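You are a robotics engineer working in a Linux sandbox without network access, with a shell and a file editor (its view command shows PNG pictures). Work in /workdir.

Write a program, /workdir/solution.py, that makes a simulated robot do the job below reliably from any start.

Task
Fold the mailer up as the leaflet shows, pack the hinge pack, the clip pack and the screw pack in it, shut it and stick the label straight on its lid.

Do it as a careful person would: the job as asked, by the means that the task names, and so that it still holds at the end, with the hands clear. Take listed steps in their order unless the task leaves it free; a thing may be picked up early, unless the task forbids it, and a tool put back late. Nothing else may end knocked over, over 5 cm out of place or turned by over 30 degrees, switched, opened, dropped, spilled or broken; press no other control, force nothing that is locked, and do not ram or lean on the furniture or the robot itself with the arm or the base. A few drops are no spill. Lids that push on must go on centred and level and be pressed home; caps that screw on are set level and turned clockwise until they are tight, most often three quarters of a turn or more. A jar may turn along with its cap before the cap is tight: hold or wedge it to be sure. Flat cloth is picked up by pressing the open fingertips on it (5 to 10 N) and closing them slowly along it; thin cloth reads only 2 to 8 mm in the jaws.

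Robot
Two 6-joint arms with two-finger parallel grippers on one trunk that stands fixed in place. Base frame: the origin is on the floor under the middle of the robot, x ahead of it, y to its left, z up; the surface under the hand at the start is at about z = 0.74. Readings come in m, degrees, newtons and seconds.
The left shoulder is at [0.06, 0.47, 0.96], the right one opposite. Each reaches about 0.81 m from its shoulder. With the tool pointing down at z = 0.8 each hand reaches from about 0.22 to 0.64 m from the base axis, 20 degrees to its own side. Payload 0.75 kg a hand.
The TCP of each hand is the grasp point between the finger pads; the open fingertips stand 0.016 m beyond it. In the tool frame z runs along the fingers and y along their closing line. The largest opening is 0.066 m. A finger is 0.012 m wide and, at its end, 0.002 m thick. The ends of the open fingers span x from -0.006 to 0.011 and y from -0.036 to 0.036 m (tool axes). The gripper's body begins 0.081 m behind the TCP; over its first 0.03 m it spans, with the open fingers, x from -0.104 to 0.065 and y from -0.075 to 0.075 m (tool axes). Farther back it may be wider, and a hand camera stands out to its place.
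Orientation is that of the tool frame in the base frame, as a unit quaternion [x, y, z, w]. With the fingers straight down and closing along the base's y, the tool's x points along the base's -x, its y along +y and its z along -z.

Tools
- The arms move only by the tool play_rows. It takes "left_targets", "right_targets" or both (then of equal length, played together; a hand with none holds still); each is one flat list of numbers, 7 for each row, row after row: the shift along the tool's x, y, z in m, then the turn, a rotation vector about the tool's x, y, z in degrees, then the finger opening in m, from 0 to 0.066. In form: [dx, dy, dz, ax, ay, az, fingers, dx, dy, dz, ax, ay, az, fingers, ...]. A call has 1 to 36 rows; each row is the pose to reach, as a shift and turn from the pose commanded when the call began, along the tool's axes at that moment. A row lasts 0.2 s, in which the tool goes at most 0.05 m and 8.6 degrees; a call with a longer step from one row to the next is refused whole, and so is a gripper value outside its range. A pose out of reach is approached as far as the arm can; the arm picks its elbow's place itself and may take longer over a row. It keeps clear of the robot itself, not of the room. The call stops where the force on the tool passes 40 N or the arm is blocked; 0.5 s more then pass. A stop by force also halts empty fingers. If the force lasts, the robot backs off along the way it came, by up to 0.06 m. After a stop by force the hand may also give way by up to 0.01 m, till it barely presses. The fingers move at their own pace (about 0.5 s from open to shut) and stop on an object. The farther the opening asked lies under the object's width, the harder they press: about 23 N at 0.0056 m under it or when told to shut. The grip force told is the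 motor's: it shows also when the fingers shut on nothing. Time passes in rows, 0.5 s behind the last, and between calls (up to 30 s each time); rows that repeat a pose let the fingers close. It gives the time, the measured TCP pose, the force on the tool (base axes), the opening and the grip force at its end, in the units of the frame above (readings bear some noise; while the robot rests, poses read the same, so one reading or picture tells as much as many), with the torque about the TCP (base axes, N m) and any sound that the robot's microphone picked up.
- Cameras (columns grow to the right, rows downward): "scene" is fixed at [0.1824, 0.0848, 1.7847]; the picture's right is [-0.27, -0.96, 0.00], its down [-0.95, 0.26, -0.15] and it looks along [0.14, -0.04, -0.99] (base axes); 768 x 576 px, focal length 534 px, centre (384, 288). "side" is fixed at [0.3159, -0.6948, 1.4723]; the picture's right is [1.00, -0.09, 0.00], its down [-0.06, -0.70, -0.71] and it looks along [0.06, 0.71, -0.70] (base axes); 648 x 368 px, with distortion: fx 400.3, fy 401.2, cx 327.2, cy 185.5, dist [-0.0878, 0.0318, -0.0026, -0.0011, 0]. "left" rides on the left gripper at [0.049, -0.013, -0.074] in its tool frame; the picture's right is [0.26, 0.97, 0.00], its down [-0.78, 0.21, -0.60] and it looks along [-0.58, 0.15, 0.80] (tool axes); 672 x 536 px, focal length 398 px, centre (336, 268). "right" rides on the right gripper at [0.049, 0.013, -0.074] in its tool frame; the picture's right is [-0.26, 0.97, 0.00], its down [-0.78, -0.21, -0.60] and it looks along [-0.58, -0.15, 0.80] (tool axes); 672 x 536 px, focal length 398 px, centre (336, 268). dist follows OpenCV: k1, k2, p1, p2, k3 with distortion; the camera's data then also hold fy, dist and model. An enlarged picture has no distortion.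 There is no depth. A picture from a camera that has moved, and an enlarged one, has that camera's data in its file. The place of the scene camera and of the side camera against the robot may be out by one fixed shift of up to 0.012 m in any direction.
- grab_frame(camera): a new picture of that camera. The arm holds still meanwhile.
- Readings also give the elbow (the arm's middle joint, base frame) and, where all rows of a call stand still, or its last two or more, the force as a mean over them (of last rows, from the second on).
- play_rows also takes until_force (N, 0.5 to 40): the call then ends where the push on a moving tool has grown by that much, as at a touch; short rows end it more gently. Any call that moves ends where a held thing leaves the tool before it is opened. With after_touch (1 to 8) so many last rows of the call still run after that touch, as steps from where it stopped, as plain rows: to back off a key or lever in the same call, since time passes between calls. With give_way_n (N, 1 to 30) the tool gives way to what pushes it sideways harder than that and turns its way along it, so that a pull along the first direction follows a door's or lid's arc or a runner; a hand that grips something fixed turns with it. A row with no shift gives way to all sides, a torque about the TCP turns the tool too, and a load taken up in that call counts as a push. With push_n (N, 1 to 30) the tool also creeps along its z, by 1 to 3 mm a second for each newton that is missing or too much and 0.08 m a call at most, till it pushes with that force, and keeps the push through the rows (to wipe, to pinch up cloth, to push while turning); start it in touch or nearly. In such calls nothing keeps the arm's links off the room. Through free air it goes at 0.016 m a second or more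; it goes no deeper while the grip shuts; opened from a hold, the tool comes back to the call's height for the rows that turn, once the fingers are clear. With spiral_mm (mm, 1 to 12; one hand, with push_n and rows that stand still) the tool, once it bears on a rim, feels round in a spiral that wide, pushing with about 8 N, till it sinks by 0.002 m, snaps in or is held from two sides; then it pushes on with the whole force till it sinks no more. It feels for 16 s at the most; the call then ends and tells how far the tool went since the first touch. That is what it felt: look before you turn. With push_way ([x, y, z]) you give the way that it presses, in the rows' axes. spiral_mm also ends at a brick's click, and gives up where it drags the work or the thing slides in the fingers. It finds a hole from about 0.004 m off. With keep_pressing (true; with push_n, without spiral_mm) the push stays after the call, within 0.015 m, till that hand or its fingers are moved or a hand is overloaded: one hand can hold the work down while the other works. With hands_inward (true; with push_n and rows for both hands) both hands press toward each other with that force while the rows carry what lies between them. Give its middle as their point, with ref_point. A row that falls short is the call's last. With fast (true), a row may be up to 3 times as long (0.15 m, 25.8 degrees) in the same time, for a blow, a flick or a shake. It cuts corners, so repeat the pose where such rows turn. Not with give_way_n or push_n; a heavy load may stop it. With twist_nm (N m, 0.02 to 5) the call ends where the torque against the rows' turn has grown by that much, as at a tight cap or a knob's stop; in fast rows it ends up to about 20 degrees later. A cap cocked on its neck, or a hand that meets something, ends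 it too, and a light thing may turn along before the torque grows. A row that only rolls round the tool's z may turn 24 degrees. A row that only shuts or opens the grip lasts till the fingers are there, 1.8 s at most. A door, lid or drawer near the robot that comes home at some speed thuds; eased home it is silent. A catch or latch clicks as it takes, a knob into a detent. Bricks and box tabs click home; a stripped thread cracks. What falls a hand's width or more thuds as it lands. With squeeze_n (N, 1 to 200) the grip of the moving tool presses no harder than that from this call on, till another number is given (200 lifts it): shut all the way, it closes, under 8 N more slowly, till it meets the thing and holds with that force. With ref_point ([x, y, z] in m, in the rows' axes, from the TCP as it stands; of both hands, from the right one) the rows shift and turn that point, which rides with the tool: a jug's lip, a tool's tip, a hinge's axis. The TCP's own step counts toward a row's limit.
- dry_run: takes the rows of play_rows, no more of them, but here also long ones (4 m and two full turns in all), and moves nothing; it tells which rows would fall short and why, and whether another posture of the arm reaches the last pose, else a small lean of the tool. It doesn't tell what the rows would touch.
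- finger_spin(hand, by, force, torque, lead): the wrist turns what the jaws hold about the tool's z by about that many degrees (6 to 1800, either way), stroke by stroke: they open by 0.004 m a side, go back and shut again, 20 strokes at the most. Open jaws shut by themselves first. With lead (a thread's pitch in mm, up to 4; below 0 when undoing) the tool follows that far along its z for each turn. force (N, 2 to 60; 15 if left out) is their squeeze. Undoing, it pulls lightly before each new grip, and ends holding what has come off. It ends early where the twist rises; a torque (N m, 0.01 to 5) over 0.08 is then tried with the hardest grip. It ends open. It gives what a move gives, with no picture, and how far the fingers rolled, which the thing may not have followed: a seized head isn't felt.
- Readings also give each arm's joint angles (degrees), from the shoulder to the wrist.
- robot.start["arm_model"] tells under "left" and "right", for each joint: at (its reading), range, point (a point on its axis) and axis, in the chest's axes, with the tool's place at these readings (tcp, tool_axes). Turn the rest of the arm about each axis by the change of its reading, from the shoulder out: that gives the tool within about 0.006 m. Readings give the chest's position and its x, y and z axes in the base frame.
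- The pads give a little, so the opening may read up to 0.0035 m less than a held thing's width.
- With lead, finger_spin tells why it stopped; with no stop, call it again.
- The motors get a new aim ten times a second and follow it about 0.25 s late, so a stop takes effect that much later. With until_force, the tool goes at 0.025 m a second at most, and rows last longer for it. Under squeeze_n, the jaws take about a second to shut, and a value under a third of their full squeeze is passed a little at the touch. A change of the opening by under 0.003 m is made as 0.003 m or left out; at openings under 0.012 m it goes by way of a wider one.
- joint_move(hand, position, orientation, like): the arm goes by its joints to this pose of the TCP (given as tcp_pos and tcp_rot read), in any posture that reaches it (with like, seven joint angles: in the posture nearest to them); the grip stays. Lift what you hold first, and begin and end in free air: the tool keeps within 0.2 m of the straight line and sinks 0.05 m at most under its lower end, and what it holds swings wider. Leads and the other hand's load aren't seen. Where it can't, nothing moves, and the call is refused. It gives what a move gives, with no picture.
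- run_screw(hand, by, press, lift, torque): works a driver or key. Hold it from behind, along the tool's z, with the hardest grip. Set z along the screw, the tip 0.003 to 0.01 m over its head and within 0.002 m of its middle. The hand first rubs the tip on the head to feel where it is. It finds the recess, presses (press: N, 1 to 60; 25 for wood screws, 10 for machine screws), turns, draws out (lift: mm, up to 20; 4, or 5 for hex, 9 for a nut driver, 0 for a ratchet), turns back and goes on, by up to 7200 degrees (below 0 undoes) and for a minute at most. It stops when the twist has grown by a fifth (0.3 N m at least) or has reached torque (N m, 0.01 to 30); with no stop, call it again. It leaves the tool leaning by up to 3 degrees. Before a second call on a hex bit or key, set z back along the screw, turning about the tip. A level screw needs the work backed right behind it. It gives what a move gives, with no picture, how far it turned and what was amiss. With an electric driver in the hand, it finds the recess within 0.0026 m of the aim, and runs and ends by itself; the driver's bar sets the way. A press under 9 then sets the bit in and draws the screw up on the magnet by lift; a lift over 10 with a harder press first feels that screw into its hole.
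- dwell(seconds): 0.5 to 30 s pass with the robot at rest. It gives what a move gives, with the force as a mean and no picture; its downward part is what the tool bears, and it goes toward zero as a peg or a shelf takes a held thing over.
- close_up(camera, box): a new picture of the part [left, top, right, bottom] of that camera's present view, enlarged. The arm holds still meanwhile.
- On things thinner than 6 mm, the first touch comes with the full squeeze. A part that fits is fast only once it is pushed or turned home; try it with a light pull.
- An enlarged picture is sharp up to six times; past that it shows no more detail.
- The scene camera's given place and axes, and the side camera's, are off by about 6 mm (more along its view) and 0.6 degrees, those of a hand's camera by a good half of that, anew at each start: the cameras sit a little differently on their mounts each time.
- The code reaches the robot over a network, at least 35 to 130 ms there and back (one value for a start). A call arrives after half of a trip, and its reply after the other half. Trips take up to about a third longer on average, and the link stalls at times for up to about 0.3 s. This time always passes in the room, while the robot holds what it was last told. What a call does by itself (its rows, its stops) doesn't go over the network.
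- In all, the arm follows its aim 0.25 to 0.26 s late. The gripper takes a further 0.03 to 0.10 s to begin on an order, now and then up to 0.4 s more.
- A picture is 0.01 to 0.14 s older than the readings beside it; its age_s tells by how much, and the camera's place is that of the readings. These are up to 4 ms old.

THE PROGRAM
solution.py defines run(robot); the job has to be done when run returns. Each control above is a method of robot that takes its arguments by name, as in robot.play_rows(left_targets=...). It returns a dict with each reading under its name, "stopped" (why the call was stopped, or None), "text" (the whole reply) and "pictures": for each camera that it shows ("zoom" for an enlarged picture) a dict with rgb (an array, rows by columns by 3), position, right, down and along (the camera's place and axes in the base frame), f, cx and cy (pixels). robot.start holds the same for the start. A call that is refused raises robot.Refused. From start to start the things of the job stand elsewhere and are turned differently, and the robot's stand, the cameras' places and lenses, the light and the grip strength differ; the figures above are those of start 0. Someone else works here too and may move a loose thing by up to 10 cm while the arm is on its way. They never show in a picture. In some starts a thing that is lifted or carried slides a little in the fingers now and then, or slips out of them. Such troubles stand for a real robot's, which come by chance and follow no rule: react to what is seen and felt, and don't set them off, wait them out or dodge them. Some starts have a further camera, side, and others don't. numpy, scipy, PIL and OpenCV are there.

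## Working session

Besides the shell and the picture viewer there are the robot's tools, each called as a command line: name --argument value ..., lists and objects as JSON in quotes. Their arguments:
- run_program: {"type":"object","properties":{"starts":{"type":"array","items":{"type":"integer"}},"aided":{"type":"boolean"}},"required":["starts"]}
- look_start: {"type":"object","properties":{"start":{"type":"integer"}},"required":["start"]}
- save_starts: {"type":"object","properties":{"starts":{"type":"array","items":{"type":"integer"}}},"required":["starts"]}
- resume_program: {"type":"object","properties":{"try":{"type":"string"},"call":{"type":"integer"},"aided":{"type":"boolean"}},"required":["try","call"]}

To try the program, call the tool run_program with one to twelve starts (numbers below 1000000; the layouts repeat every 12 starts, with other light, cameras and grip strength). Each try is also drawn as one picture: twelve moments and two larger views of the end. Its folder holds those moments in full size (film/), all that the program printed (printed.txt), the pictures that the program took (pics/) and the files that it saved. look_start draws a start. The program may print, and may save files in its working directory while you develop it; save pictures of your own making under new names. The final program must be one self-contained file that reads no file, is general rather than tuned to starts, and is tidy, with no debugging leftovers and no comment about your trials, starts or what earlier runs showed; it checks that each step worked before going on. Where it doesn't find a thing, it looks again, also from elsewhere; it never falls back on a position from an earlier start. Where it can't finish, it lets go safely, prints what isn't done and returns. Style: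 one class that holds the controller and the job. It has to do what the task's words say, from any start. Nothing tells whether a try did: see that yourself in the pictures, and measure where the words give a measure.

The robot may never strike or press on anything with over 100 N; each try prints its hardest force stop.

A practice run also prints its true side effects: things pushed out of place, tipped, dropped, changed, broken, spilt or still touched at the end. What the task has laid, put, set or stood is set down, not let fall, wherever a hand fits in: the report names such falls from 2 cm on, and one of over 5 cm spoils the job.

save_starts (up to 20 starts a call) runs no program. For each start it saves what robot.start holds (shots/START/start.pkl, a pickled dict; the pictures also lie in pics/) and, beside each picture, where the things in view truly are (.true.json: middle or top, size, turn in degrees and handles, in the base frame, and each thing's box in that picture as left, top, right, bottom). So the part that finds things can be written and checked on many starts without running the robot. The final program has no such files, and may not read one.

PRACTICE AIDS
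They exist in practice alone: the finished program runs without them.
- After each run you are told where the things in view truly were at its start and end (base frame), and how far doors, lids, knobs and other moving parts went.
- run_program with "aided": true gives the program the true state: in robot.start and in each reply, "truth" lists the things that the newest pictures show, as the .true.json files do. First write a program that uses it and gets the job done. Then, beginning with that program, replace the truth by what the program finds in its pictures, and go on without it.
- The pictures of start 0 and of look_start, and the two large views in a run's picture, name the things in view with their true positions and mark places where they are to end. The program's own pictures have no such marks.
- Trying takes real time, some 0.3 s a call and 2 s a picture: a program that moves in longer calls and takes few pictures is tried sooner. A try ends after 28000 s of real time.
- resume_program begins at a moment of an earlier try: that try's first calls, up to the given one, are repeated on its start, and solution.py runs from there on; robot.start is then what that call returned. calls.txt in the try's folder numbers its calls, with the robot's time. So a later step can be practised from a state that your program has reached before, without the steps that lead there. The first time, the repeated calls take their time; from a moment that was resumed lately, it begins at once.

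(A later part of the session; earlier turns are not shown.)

View /workdir/tmp/a.png

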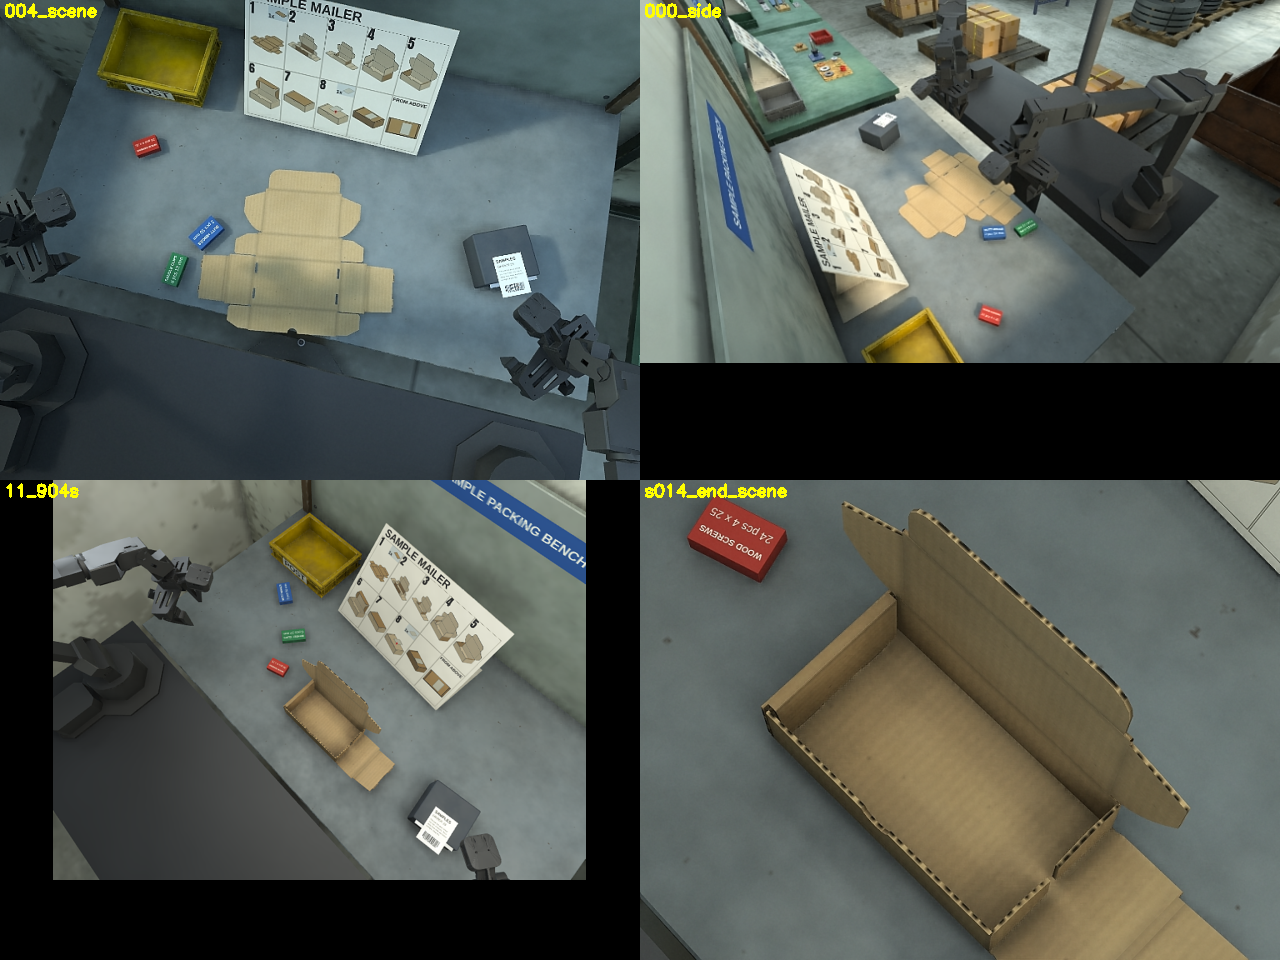

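```bash
cd /workdir && wc -l src/*.py && ls dev
```

```text
   352 src/a_head.py
   261 src/b_ctl.py
   200 src/c_cal.py
   164 src/c_see.py
   131 src/d_place.py
   139 src/dev.py
   227 src/e_fold.py
   169 src/f_pack.py
   111 src/g_shut.py
   121 src/h_label.py
    69 src/i_job.py
    16 src/z_run.py
  1960 total
base.py
cal11.py
calan.py
calan2.py
calx.py
chk1.py
chk2.py
ctl.py
design_survey.py
dp.py
dry.py
e1.py
e10.py
e11.py
e12.py
e13.py
e14.py
e15.py
e16.py
e17.py
e18.py
e19.py
e2.py
e20.py
e21.py
e22.py
e23.py
e24.py
e25.py
e26.py
e27.py
e28.py
e29.py
e3.py
e30.py
e31.py
e32.py
e33.py
e34.py
e35.py
e36.py
e37.py
e38.py
e4.py
e5.py
e6.py
e7.py
e8.py
e9.py
ed.py
final.py
fing.py
fr.py
full.py
geo.py
kin.py
kp.py
mont.py
off.py
old_swivel.py
p1.py
q1.py
r.py
reach.py
sim.py
t1.py
vfit.py
vis.py
x1.py
```

```bash
cd /workdir && cat src/a_head.py src/b_ctl.py
```

```text
"""Fold a roll-end mailer, pack three packs in it, shut it and label it."""
import re
from contextlib import suppress
from itertools import product

import cv2
import numpy as np
from scipy.ndimage import map_coordinates
from scipy.optimize import least_squares
from scipy.spatial.transform import Rotation

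A = np.array
HANDS = ("left", "right")
SIDE = {"left": -1, "right": 1}     # the end of the mailer (sign of its x) that a hand serves
OTHER = {"left": "right", "right": "left"}

# Lengths are in mm and angles in degrees. The mailer's frame has its origin on the table
# under the middle of the floor, x along the long side and y towards the lid.
TABLE = 740.0
TIP = A([1.5, 0, 16])               # middle of the finger ends, in the tool frame
JOINT_MIN = A([-175, -104, 2, -175, -105, -175.0])
JOINT_MAX = A([175, 70, 178, 175, 126, 175.0])
STIFFNESS = A([43, 265, 227, 10.4, 37, 10.4])   # N m per radian
# How far out an arm may be: its joint zeros, its shoulder, the seat of its fingers and its camera's mount.
ARM_SPREAD = A([1, 0.7, 0.7, 3, 3, 4, 5, 5, 3, 2.5, 2.5, 2.5, 0.4, 0.4, 0.1, 4, 4, 4, 1, 1, 1])
# A finger: half its width and its thickness at the end, and the slopes of its four faces.
FINGER = (4.92, 2.02, 0.09, 0.425, 0.35, 0.2)
# A hand as boxes, from its fingertips: three stretches of the shut fingers, rail, the two cameras, body.
HAND_BOXES = A([((-10, -9, -20), (8, 9, 0)), ((-20, -20, -50), (14, 20, -20)), ((-30, -36, -97), (20, 36, -50)),
                ((-35, -76, -125), (20, 76, -97)), ((30, -24, -112), (64, 24, -82)), ((-115, -22, -160), (-40, 22, -97)),
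                ((-38, -32, -250), (38, 32, -125))])
HAND = np.vstack([np.stack(np.meshgrid(*(np.linspace(a, b, 2 + (b - a) // 20) for a, b in zip(*box))), -1).reshape(-1, 3)
                  for box in HAND_BOXES])
# What stands round the work place: the edge of the robot's stand and the leaflet.
ROOM = A([(180, y, 833) for y in range(-600, 600, 15)]
         + [(615 + 0.45 * z, y, TABLE + z) for y in range(-300, 300, 20) for z in range(0, 260, 20)])
# Azimuth, pitch, roll and place of the right hand for calibration; the left hand mirrors them.
SURVEY = [(230, 80, 0, 160, 140, 70), (200, 50, 0, -40, 100, 110), (110, 60, -120, 180, -20, 150),
          (160, 80, 30, 160, -60, 80), (160, 40, 150, 220, -20, 150), (220, 40, 150, 140, 20, 150),
          (140, 50, 120, -80, 160, 110), (110, 50, 0, 40, 20, 110)]
UP = A([0, 0, 1.0])
SET = 0.6                           # the share of a fold that a crease keeps when it is held a while
# Where the middle of the mailer's floor is brought: while it is flat, for its left end, for the rest, for the label.
HOME, LEFT_WORK, RIGHT_WORK, LABEL_WORK = A([(338, -15.0), (380, -15), (380, 40), (394, 40)])
# Each pack: its strongest colour and by how much at least, its size, and its place on the mailer's floor.
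PACKS = {"hinge pack": (2, 0.28, (70, 42, 17), (46, 6)), "clip pack": (1, 0.2, (70, 36, 17), (-49, 6)),
         "screw pack": (0, 0.45, (55, 36, 17), (-3, 6))}
CUBE = A(list(product((-0.5, 0.5), (-0.5, 0.5), (0, 1))))
PACK_TOP = A(list(product(np.linspace(-0.5, 0.5, 6), np.linspace(-0.5, 0.5, 4), [1])))
# Points round the label with their outward normals; the height of its feeder; its place on the lid.
LABEL_RIM, LABEL_OUT = A([((side * 30, y, 0), (side, 0, 0)) for side in (-1, 1) for y in range(-39, 40, 3)]
                         + [((x, end * 42.5, 0), (0, end, 0)) for end in (-1, 1) for x in range(-27, 28, 3)]).swapaxes(0, 1)
FEEDER_HEIGHT = 75
LABEL_PLACE = A([20, 2, 56.5])


def turn(axis, angle):
    c, s = np.cos(np.radians(angle)), np.sin(np.radians(angle))
    return A({"x": [[1, 0, 0], [0, c, -s], [0, s, c]], "y": [[c, 0, s], [0, 1, 0], [-s, 0, c]],
              "z": [[c, -s, 0], [s, c, 0], [0, 0, 1]]}[axis])


def rotation(vector):
    return Rotation.from_rotvec(vector, degrees=True).as_matrix()


def rotvec(matrix):
    return Rotation.from_matrix(matrix).as_rotvec(degrees=True)


def norm(v):
    return np.linalg.norm(v, axis=-1)


def unit(v):
    return v / (norm(v)[..., None] + 1e-9)


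def wrap(angle, period=360):
    return (angle + period / 2) % period - period / 2


def chain(hand, q):
    """Joint axes, joint points, fingertip place and tool axes for six joint angles."""
    m = SIDE[hand]
    shoulder = A([60, -470.0 * m, 960])
    r0 = turn("z", m * q[0])
    r1 = r0 @ turn("y", q[1])
    r2 = r1 @ turn("y", q[2])
    r3 = r2 @ turn("z", m * q[3])
    tool = r3 @ turn("y", q[4]) @ turn("z", m * q[5])
    elbow = shoulder + r1 @ A([60, 0, 300.0])
    wrist = elbow + 300 * r2[:, 2]
    axes = A([[0, 0, m], r0[:, 1], r0[:, 1], m * r2[:, 2], r3[:, 1], m * tool[:, 2]])
    return axes, A([shoulder, shoulder, elbow, wrist, wrist, wrist]), wrist + tool @ (TIP + [0, 0, 200]), tool


def forward(hand, q):
    return chain(hand, q)[2:]


def inverse(hand, place, tool, bent=1):
    """The joint angles that put the fingertips there, with the wrist bent down (1) or up (-1), or None."""
    m = SIDE[hand]
    w = place - tool @ (TIP + [0, 0, 200]) - [60, -470.0 * m, 960]
    upper, out = np.hypot(60, 300), np.hypot(w[0], w[1])
    c = (w @ w - upper ** 2 - 300 ** 2) / (600 * upper)
    if abs(c) > 1:
        return None
    bend, kink = np.arccos(c), np.arctan2(60, 300)
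    lean = np.arctan2(out, w[2]) - np.arctan2(300 * np.sin(bend), upper + 300 * np.cos(bend))
    q0, q1, q2 = np.degrees([np.arctan2(w[1], w[0]), lean - kink, bend + kink])
    r = (turn("z", q0) @ turn("y", q1 + q2)).T @ tool
    q3, q5 = np.degrees([np.arctan2(bent * r[1, 2], bent * r[0, 2]), np.arctan2(bent * r[2, 1], -bent * r[2, 0])])
    q = A([m * q0, q1, q2, m * q3, bent * np.degrees(np.arccos(np.clip(r[2, 2], -1, 1))), m * q5])
    return q if (q >= JOINT_MIN).all() and (q <= JOINT_MAX).all() else None


def yielding(hand, q, force):
    """Per joint: how far it yields to gravity and to the tool's push, and its friction band."""
    axes, points, tip, tool = chain(hand, q)
    shoulder, elbow, wrist = points[1:4]
    masses = [(1, 0.8, shoulder + 0.7 * (elbow - shoulder)), (2, 0.55, elbow + 0.6 * (wrist - elbow)),
              (4, 0.15, wrist + 45 * tool[:, 2]), (5, 0.59, wrist + tool @ A([-27, 0, 111]))]
    load = np.zeros(6)
    for last, mass, centre in masses:
        load[:last + 1] += (axes * np.cross(centre - points, [0, 0, -0.00981 * mass])).sum(1)[:last + 1]
    push = (axes * np.cross(tip - points, force / 1000)).sum(1)
    sag = A([0, 0.175, 0.183, 0.35, 0.22, 0]) * load
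    band = A([0.27, 0.155, 0.122, 0.17, 0.17, 0.29]) + A([0, 0.091, 0.112, 0, 0, 0]) * abs(load)
    return sag - np.degrees(push / STIFFNESS), band


def pointing(azimuth, pitch, roll=0):
    """Tool axes that point at that azimuth and so far below level; at roll 0 the jaws close level."""
    return turn("z", azimuth) @ turn("y", 90 + pitch) @ turn("z", roll)


def clearance(points, place, tool, opening=0, laden=False):
    """How far a hand in this pose, with a pack in it if it is laden, stays from the nearest of these points."""
    points = (points - place) @ tool
    wider = np.outer([1, 1, 1, 0, 0, 0, 0], [0, opening / 2, 0])
    wider[0] += laden * A([28, 0, 12])
    beyond = np.maximum(HAND_BOXES[:, 0] - wider - points[:, None], points[:, None] - HAND_BOXES[:, 1] - wider)
    return norm(beyond.clip(0)).min()


def posed(hand, place, azimuth, pitch, roll=0):
    """A place and tool axes given for the right hand, mirrored if it is the left one."""
    m = SIDE[hand]
    return A(place, float) * [m, 1, 1], pointing(90 + m * (azimuth - 90), pitch, m * roll)


# The die-cut blank: half its outline, and the slots in its floor.
HALF = [(0, -98), (6, -99.5), (10, -104), (11.5, -109), (95.5, -109), (95.5, -107.3), (119.5, -105.5),
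        (145, -91.5), (145, -60.5), (140.5, -56.5), (98, -56.5), (98, -54), (104, -55.3), (153.3, -55.3),
        (153.3, -51.8), (160.5, -51.5), (212.7, -48.5), (212.7, -39), (215.7, -36.5), (215.7, -20),
        (212.7, -17.5), (212.7, 17.5), (215.7, 20), (215.7, 36.5), (212.7, 39), (212.7, 48.5), (160.5, 51.5),
        (153.3, 51.8), (153.3, 55.3), (104, 55.3), (98, 54), (98, 56.5), (140.5, 56.5), (145, 60.5), (145, 91.5),
        (119.5, 105.5), (95.5, 107.3), (95.5, 109), (87.5, 109), (87.5, 111), (99, 114), (108, 120.5),
        (116.5, 130), (126, 143), (132.7, 155), (132.7, 190.5), (87.5, 206), (87.5, 213), (82, 213), (82, 238),
        (80.5, 246), (75.5, 253.5), (68.5, 258.5), (60, 260.5), (0, 260.5)]
OUTLINE = A(HALF + [(-x, y) for x, y in HALF[-2:0:-1]])
SLOTS = [A([(x - 2.2, y - 11), (x - 2.2, y + 11), (x + 2.2, y + 11), (x + 2.2, y - 11)])
         for x in (-91.3, 91.3) for y in (-28, 28)]


# The panels of the right half: parent, a point of the crease, the way outward from it, and the outline.
SHAPES = {
    "floor": (None, (0, 0), (0, 0), [(98, -54), (98, 54)]),
    "front": ("floor", (0, -54), (0, -1), [(0, -98), (6, -99.5), (11.5, -109), (95.5, -109), (95.5, -54)]),
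    "back": ("floor", (0, 54), (0, 1), [(95.5, 54), (95.5, 109)]),
    "lid": ("back", (0, 109), (0, 1), [(87.5, 109), (87.5, 213)]),
    "tuck": ("lid", (0, 213), (0, 1), [(82, 213), (82, 238), (80.5, 246), (75.5, 253.5), (68.5, 258.5), (60, 260.5)]),
    "front ear": ("front", (95.5, 0), (1, 0), [(95.5, -107.3), (119.5, -105.5), (145, -91.5), (145, -60.5),
                                               (140.5, -56.5), (95.5, -56.5)]),
    "back ear": ("back", (95.5, 0), (1, 0), [(95.5, 56.5), (140.5, 56.5), (145, 60.5), (145, 91.5), (119.5, 105.5),
                                             (95.5, 107.3)]),
    "wing": ("lid", (87.5, 0), (1, 0), [(87.5, 111), (99, 114), (108, 120.5), (116.5, 130), (126, 143), (132.7, 155),
                                        (132.7, 190.5), (87.5, 206)]),
    "outer": ("floor", (98, 0), (1, 0), [(98, -55), (153.3, -55.3), (153.3, 55.3), (98, 55)]),
    "top": ("outer", (153.3, 0), (1, 0), [(153.3, -51.8), (160.3, -51.5), (160.3, 51.5), (153.3, 51.8)]),
    "inner": ("top", (160.3, 0), (1, 0), [(160.3, -51.5), (212.7, -48.5), (212.7, 48.5), (160.3, 51.5)]),
}


def flat_panels():
    """Each panel's parent, hinge point, way outward and outline; side panels go by (name, side)."""
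    found = {}
    for name, (parent, point, outward, outline) in SHAPES.items():
        for side in ((-1, 1) if outward[0] else (0,)):
            key, flip = ((name, side), [side, 1]) if side else (name, [1, 1])
            shape = A(outline) * flip if side else np.vstack([outline, A(outline)[::-1] * [-1, 1]])
            found[key] = (parent if parent in found else (parent, side), np.r_[A(point) * flip, 1.5], A(outward) * flip, shape)
    return found


PANELS = flat_panels()
# The cut edges of each panel, as pairs of points in the middle of the card's thickness.
CUTS = {key: A([[(*a, 1.5), (*b, 1.5)] for a, b in zip(shape, np.roll(shape, -1, 0))
                if norm(b - a) > 4 and cv2.pointPolygonTest(OUTLINE.astype(np.float32), tuple((a + b) / 2), True) < 1.5]).reshape(-1, 2, 3)
        for key, (*_, shape) in PANELS.items()}


def dots(shape, pitch):
    """Points that cover a polygon."""
    low, high = shape.min(0), shape.max(0)
    grid = product(*(np.linspace(a, b, 2 + int((b - a) / pitch)) for a, b in zip(low, high)))
    return A([*shape, *(p for p in grid if cv2.pointPolygonTest(shape.astype(np.float32), p, True) > -1)])


DOTS = {key: dots(shape, 12) for key, (*_, shape) in PANELS.items()}
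# Points round each panel: the panel's number, the place on the flat blank and the way along the rim.
RIM_PANEL, RIM, RIM_ALONG = map(A, zip(*(
    (k, [*point, 1.5], [*unit(b - a), 0]) for k, (*_, shape) in enumerate(PANELS.values())
    for a, b in zip(shape, np.roll(shape, -1, 0)) for point in np.linspace(a, b, 1 + round(norm(b - a) / 5))[1:-1])))


# How the outer wall, top and inner wall of a side may stand, from flat to locked.
SIDE_STATES = [(0, 0, 0), (0, 0, 25), (0, 20, 10), (20, 30, 10), (35, 38, 15), (50, 38, 10), (50, 42, 20), (50, 46, 40),
               (50, 46, 65), (65, 50, 20), (65, 50, 60), (90, 90, 90)]


# How lid and tuck flap may stand once the flap is creased, from upright to shut.
LID_STATES = [{"lid": lid, "tuck": 64 if lid < 66 else 88} for lid in range(0, 91, 3)]


def side_folds(side, angles):
    return {(name, side): float(angle) for name, angle in zip(("outer", "top", "inner"), angles)}


def panels(folds):
    """Axes, shift and flat outline of each panel for these crease angles."""
    found = {}
    for key, (parent, hinge, outward, shape) in PANELS.items():
        axes, shift = found.get(parent, (np.eye(3), np.zeros(3)))[:2]
        fold = turn("y", -outward[0] * folds.get(key, 0)) if outward[0] else turn("x", outward[1] * folds.get(key, 0))
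        found[key] = (axes @ fold, shift + axes @ (hinge - fold @ hinge), shape)
    return found


def spot(folds, panel, x, y, z=1.5):
    """Where a point of the flat blank comes to lie."""
    axes, shift, _ = panels(folds)[panel]
    return axes @ [x, y, z] + shift


# Strokes of the right hand that fold a panel; the left hand mirrors them. Each row: the crease's angle; the
# point that the finger touches, as on the flat blank; azimuth, pitch and roll of the hand; its opening; its push.
PAGE = [(0, 104, 180, 9.7, 180, 36, 90, 66, 0), (10, 104.5, 179, 16, 173, 24, 72, 66, 0.8),
        (20, 105, 178, 18.5, 171, 16, 60, 66, 1.1), (50, 105, 178, 18.5, 172, 16, 35, 66, 1.1),
        (90, 105, 178, 18.5, 168, 16, 10, 66, 1.1)]
BACK = [(40, 80, 185, 3, 187, 8, 45, 0, 1), (70, 80, 185, 5, 200, 10, 30, 0, 1), (90, 80, 185, 5, 205, 15, 20, 0, 1),
        (130, 80, 185, 6, 203, 35, 0, 0, 1), (170, 80, 185, 7, 198, 55, 0, 0, 1)]
BACK_LOW = [(70, 70, 122, -3, 207, 27, 40, 0, 1.7), (95, 70, 122, -2.5, 217, 33, 40, 0, 1.7),
            (125, 70, 122, -2, 226, 36, 40, 0, 1.7), (152, 70, 122, -1.5, 226, 38, 40, 0, 1.9)]
FRONT = [(20, -25, -97, -14.5, 135, 76, 135, 66, 2.3), (50, -25, -92, -7, 135, 76, 135, 66, 2.3),
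         (75, -25, -91, 0, 135, 76, 135, 66, 2.8), (90, -25, -92, 0, 132, 72, 126, 66, 3.2),
         (125, -25, -93, 0, 130, 64, 112, 66, 3.2), (160, -25, -94, 0, 130, 62, 106, 66, 3.4)]
EARS = {"front ear": [(0, 133, -81, -3, 178, 42, 120, 0, 0.9), (45, 133, -81, -2.5, 170, 41, 120, 0, 0.9),
                      (90, 133, -81, -2.5, 169, 40, 112, 0, 0.9), (120, 133, -81, -2.5, 175, 41, 100, 0, 0.9),
                      (150, 133, -81, -2.5, 184, 42, 110, 0, 0.9)],
        "back ear": [(0, 133, 81, -3, 202, 47, 100, 0, 0.9), (45, 133, 81, -2.5, 188, 40, 100, 0, 0.9),
                     (90, 133, 81, -2.5, 172, 39, 80, 0, 0.9), (150, 133, 81, -2.5, 157, 39, 80, 0, 0.9)]}
WING = [(0, 121, 148, -3, 208, 22, -90, 0, 2.1), (30, 121, 148, -2.5, 200, 22, -90, 0, 2.1),
        (90, 121, 148, -2.5, 180, 22, -90, 0, 1.8), (145, 121, 149, -2.5, 160, 22, -90, 0, 1.5),
        (170, 121, 150, -2.5, 149, 22, -90, 0, 1.4)]
NUDGE = {"back": BACK_LOW, "front": [(0, 76, -100, -3, 90, 75, 0, 0, 0.6)]}
# A side is pushed just beyond its inner crease, so that the two creases below take the fold.
< truncated lines 270-340 >
...s = value[:, 2:-2] if ridge else value[:, :-4] - value[:, 4:], steps[2:-2]
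        if hidden is not None:
            fall *= map_coordinates(hidden, where, order=0, mode="nearest")[:, 2:-2] == 0
        j = np.argmax(fall[:, 1:-1] * (1 - 0.3 * (steps[1:-1] / (reach + 1)) ** 2), 1) + 1
        before, peak, after = (fall[np.arange(len(j)), j + k] for k in (-1, 0, 1))
        shift = steps[j] + 0.5 * np.clip((before - after) / (2 * (before - 2 * peak + after) - 1e-9), -1, 1)
        return at + n * shift[:, None], n, peak * (self.holds(at) & (abs(shift) < reach))


class Trouble(Exception):
    """A step could not be done."""


class Job:
    # ------------------------------------------------------------------ the arms
    def __init__(self, robot):
        self.robot, self.now = robot, robot.start
        self.table = TABLE
        self.origin, self.yaw = A([350, 0, TABLE]), -90.0       # the mailer's frame
        self.zero = {h: np.zeros(6) for h in HANDS}             # true less read joint angles
        self.mount = {h: np.zeros(6) for h in HANDS}            # true less told place of a hand camera
        self.scene_fix = np.zeros(6)
        self.shift = {h: np.zeros(3) for h in HANDS}            # true less told place of a shoulder
        self.wrist = {h: np.zeros(6) for h in HANDS}            # true less told seat of the fingers
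        self.folds = dict.fromkeys(list(PANELS)[1:], 0.0)       # the angle of each crease
        self.room = ROOM                                        # points on other things, in the base frame
        self.grip, self.bent = {h: 66.0 for h in HANDS}, {h: 1 for h in HANDS}
        self.sent, self.goal, self.way, self.trim, self.push = {}, {}, {}, {}, {}
        self.clicks = 0                                         # how many the microphone has picked up
        self.locked = set()                                     # sides whose tabs have clicked
        self.packs = {}                                         # each pack's foot, yaw and size as last seen
        self.laid = set()                                       # packs that a hand has set in the mailer
        self.adrift = set()                                     # hands whose command is not exactly known
        for h in HANDS:
            self.push[h] = np.zeros(3)
            self.rest(h)
        self.scene = View(robot.start["pictures"]["scene"])

    def call(self, name, **arguments):
        try:
            reply = getattr(self.robot, name)(**arguments)
        except self.robot.Refused as refusal:
            raise Trouble(str(refusal)) from None
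        if "left_tcp_pos" in reply:
            self.now = reply
        self.clicks += sum(heard.count("click") for heard in re.findall("heard:.*", reply["text"]))
        return reply

    def reading(self, h):
        tool = Rotation.from_quat(self.now[h + "_tcp_rot"]).as_matrix()
        return 1000 * A(self.now[h + "_tcp_pos"]) + tool @ TIP, tool

    def joints(self, h):
        """The joint angles as read, refined by the finer reading of the tool's pose."""
        coarse = np.delete(A(self.now[h + "_joint angles"], float), 2)
        fine = inverse(h, *self.reading(h), np.copysign(1, coarse[4]))
        return fine if fine is not None and abs(fine - coarse).max() < 1 else coarse

    def opening(self, h):
        return 1000 * self.now[h + "_opening"]

    def stopped(self, h):
        """After a stop the robot commands the pose that it measured; an arm that rests on nothing has sagged since."""
        q = self.joints(h)
        self.sent[h] = forward(h, q - (self.push[h][2] > -10) * yielding(h, q, np.zeros(3))[0])
        self.adrift.add(h)

    def rest(self, h):
        """Takes the arm's present pose as its aim."""
        self.stopped(h)
        self.goal[h], self.way[h], self.trim[h], self.push[h] = self.joints(h), np.zeros(6), np.zeros(6), np.zeros(3)

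    def anchor(self, h):
        """Rows are relative; in free air, this gives the hand the command that it is thought to have."""
        place, tool = self.sent[h]
        self.call("joint_move", hand=h, position=((place - tool @ TIP) / 1000).tolist(),
                  orientation=Rotation.from_matrix(tool).as_quat().tolist(), like=np.insert(self.goal[h], 2, 0).tolist())
        self.adrift.discard(h)

    def rebend(self, h, bent):
        """Bends a wrist down (1) or up (-1), high over its own side of the table."""
        if self.bent[h] != bent:
            place = self.local([440, -330 * SIDE[h], self.table + 220])
            tools = {1: pointing(25 * SIDE[h] - self.yaw, 78), -1: pointing(10 * SIDE[h] - self.yaw, 28, 90 * SIDE[h])}
            self.fly(**{h: (place, tools[-bent])})
            self.bent[h] = bent
            q = self.goal[h] = self.solve(h, place, tools[bent])
            self.sent[h] = forward(h, q - yielding(h, q, np.zeros(3))[0])
            self.anchor(h)

    def world(self, place):
        return self.origin + A(place, float) @ turn("z", self.yaw).T

    def local(self, place):
        return (A(place, float) - self.origin) @ turn("z", self.yaw)

    def true_pose(self, h, q):
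        place, tool = forward(h, q + self.zero[h])
        return place + self.shift[h] + tool @ self.wrist[h][:3], tool @ rotation(self.wrist[h][3:])

    def pose_at(self, h, q):
        place, tool = self.true_pose(h, q)
        return self.local(place), turn("z", -self.yaw) @ tool

    def pose(self, h):
        """Where the fingertips truly are, in the mailer's frame."""
        return self.pose_at(h, self.joints(h))

    def aim(self, h):
        return self.pose_at(h, self.goal[h])

    def lag(self, h):
        return self.pose(h)[0] - self.aim(h)[0]

    def solve(self, h, place, tool):
        tool = turn("z", self.yaw) @ tool @ rotation(-self.wrist[h][3:])
        q = inverse(h, self.world(place) - self.shift[h] - tool @ self.wrist[h][:3], tool, self.bent[h])
        return None if q is None else q - self.zero[h]

    def reach(self, h, place, tool):
        """Joint angles for a pose; at the end of the arm's reach the tool leans a little, away from the shoulder."""
        lean = unit(np.cross(tool[:, 2], place - self.local([60, -470 * SIDE[h], 960])))
        for angle in np.arange(0, 12, 0.5):
            q = self.solve(h, place, rotation(angle * lean) @ tool)
            if q is not None:
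                return q
        raise Trouble(f"the {h} hand cannot reach {np.round(self.world(place))}")

    def easy(self, h, place, tool):
        """Whether a pose lies well within reach, with the wrist bent enough to be steered."""
        q = self.solve(h, place, tool)
        return q is not None and q[2] > 34 and abs(q[4]) > 24

    def path(self, h, stops, step=30, swing=6.5):
        """Rows (joints, opening, push) through stops of (place, tool axes, opening, push); None keeps one."""
        rows = []
        last = [*self.aim(h), self.grip[h], self.push[h]]
        for stop in stops:
            stop = list(stop) + [None] * 4
            new = [a if b is None else A(b, float) for a, b in zip(last, stop)]
            spin = rotvec(last[1].T @ new[1])
            n = int(np.ceil(max(1, norm(new[0] - last[0]) / step, norm(spin) / swing, norm(new[3] - last[3]) / 4) - 1e-3))
            for u in np.arange(1, n + 1) / n:
                q = self.reach(h, last[0] + u * (new[0] - last[0]), last[1] @ rotation(u * spin))
                rows.append((q, float(new[2]), last[3] + u * (new[3] - last[3])))
            last = new
        return rows

    @staticmethod
    def sweep(h, q0, q1):
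        """Joint angles, row by row, of a quick move through free air."""
        places, tools = zip(*(forward(h, q) for q in np.linspace(q0, q1, 11)))
        pace = max(norm(np.diff(places, axis=0)).max() / 72,
                   max(norm(rotvec(a.T @ b)) for a, b in zip(tools, tools[1:])) / 17)
        n = int(np.ceil(10 * pace)) + 1
        return [q0 + u * (q1 - q0) for u in (np.r_[0.5, np.arange(1.5, n - 1), n - 1] / (n - 1) if n > 1 else [1])]

    def obstacles(self, h, but=None):
        """Points on all that a hand has to keep clear of, but for the pack of that name."""
        card = np.vstack([DOTS[key] @ axes[:, :2].T + shift + 1.5 * axes[:, 2]
                          for key, (axes, shift, _) in panels(self.folds).items()])
        place, tool = self.aim(OTHER[h])
        return np.vstack([card[card[:, 2] > 6], place + HAND @ tool.T, self.local(self.room)]
                         + [self.local(self.pack_top(name)) for name in self.packs if name != but])

    def route(self, h, place, tool, grip=None, load=None):
        """Rows that take the arm by its joints to a pose, with a detour where the direct way is not clear."""
        grip = self.grip[h] if grip is None else grip
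        start, goal, points = self.goal[h], self.reach(h, place, tool), self.obstacles(h, load)
        width = max(grip, self.grip[h], self.opening(h))

        def near(q):
            place, tool = self.pose_at(h, q)
            ways = [(0, 0, 70), (0, -50, 90), (90 * SIDE[h], -30, 60), -90 * tool[:, 2], (0, -40, 170), (120 * SIDE[h], -60, 150)]
            ways = [(0, 0, 30), (70 * SIDE[h], 0, 10), (90 * SIDE[h], -60, 20), (0, -70, 20), *ways[:2]] if load else ways
            return [q] + [v for v in (self.solve(h, place + way, tool) for way in ways) if v is not None]

        def risk(q0, q1):
            count = 2 + int(abs(q1 - q0).max() / 3)
            poses = [self.pose_at(h, q) for q in np.linspace(q0, q1, count)[1:-1]]
            return sum(max(0, 22 - min(clearance(points, *pose, width, bool(load)), pose[0][2] + 5)) ** 2 / 20
                       for pose in poses) + abs(q1 - q0).max() / 30

        legs = [(start, goal)]
        if risk(start, goal) > abs(goal - start).max() / 30 + 3:
            outs, ins = ([(risk(q, v), v) for v in near(q)] for q in (start, goal))
            (_, out), (_, into) = min(product(outs, ins), key=lambda p: p[0][0] + p[1][0] + risk(p[0][1], p[1][1]))
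            legs = [(a, b) for a, b in ((start, out), (out, into), (into, goal)) if a is not b]
        rows = [q for a, b in legs for q in [*self.sweep(h, a, b), b]][:-1]
        return [(q, grip, np.zeros(3)) for q in rows]

    def play(self, plans, ways=None, resume=6, **options):
        """Plays rows for one hand or both, with each joint's sag and friction made up for."""
        count = max(map(len, plans.values()))
        for first in range(0, count, 36):
            targets = {}
            for h, plan in plans.items():
                origin, axes = self.sent[h]
                origin, targets[h + "_targets"] = origin - axes @ TIP, []
                for k in range(first, min(first + 36, count)):
                    q, self.grip[h], self.push[h] = plan[min(k, len(plan) - 1)]
                    self.way[h] = ways[h] if ways else np.clip(self.way[h] + (q - self.goal[h]) / 0.1, -1, 1)
                    self.goal[h] = q
                    sag, band = yielding(h, q, turn("z", self.yaw) @ self.push[h])
                    place, tool = self.sent[h] = forward(h, q - sag + band * self.way[h] + self.trim[h])
                    shift = (place - tool @ TIP - origin) @ axes / 1000
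                    targets[h + "_targets"] += [*map(float, shift), *map(float, rotvec(axes.T @ tool)),
                                                float(np.clip(self.grip[h] / 1000, 0, 0.066))]
            reply = self.call("play_rows", **targets, **options)
            if "held thing" in (reply["stopped"] or "") and resume:
                # Card that yields between the fingers is taken for a thing that slips: go on from there.
                done = first + int(re.search(r"row (\d+)", reply["stopped"])[1]) - 1
                for h in HANDS:
                    self.stopped(h)
                rest = {h: plans.get(h, [])[done:] or [(self.goal[h], self.grip[h], self.push[h])] for h in HANDS}
                return self.play(rest, resume=resume - 1, **options)
            astray = any(norm(self.lag(h)) > 35 + 5 * norm(self.push[h][:2]) for h in plans)
            if reply["stopped"] or "out of reach" in reply["text"] or astray:
                for h in HANDS if reply["stopped"] else plans:
                    self.rest(h)
                raise Trouble(reply["stopped"] or "a hand fell short of its way")

    def go(self, h, *stops, step=30, swing=6.5, **options):
        """Takes a hand through stops. If the other holds the mailer down, it takes up the sideways push."""
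        plans, other = {h: self.path(h, stops, step, swing)}, OTHER[h]
        if self.push[other][2] < -10:
            plans[other] = [(self.goal[other], self.grip[other], self.push[other] + 0.8 * (self.push[h] - push) * [1, 1, 0])
                            for *_, push in plans[h]]
        self.play(plans, **options)

    def fly(self, **poses):
        """Takes hands through free air to (place, tool axes[, opening])."""
        for h in poses:
            self.trim[h] = np.zeros(6)
        self.play({h: self.route(h, *pose) for h, pose in poses.items()}, fast=True)
        for h in self.adrift & set(poses):
            self.anchor(h)

    def settle(self, *hands, within=0.8, tries=4):
        """Trims the command of hands in free air till they stand where they should."""
        for _ in range(tries):
            plans, ways = {}, {}
            for h in (h for h in hands if norm(self.lag(h)) > within):
                if norm(self.lag(h)) > 18:
                    raise Trouble(f"something is in the {h} hand's way")
                error = self.goal[h] - self.joints(h)
                error *= abs(error) > [0.04, 0.04, 0.05, 0.1, 0.1, 0.3]
                back = (error != 0) & (error * self.way[h] <= 0)
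                self.trim[h] = self.trim[h] + np.clip(np.where(back, 0.5, 1) * error, -1, 1)
                plans[h], ways[h] = [(self.goal[h], self.grip[h], self.push[h])], np.where(back, np.sign(error), self.way[h])
            if not plans:
                break
            self.play(plans, ways)

    def park(self, *hands):
        """Takes hands up and aside, out of the scene camera's way."""
        for h in hands:
            self.rebend(h, 1)
        self.fly(**{h: (self.local([300, -400 * SIDE[h], self.table + 230]),
                        pointing(55 * SIDE[h] - self.yaw, 75)) for h in hands})

    def let_go(self):
        """Takes all pushes off and draws the hands back from the work, the one that holds it down last."""
        for h in sorted(HANDS, key=lambda h: -self.push[h][2]):
            place, tool = self.aim(h)
            ways = (-65 * tool[:, 2] + 10 * UP, 65 * UP, 30 * UP) if place[2] < 170 else ()
            for way in ways:
                try:
                    self.go(h, (None, None, None, 0 * UP), (None, None, min(66, self.opening(h) + 10)), (None,),
                            (place + way,), step=12)
                    break
                except Trouble:
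                    place = self.aim(h)[0]
```

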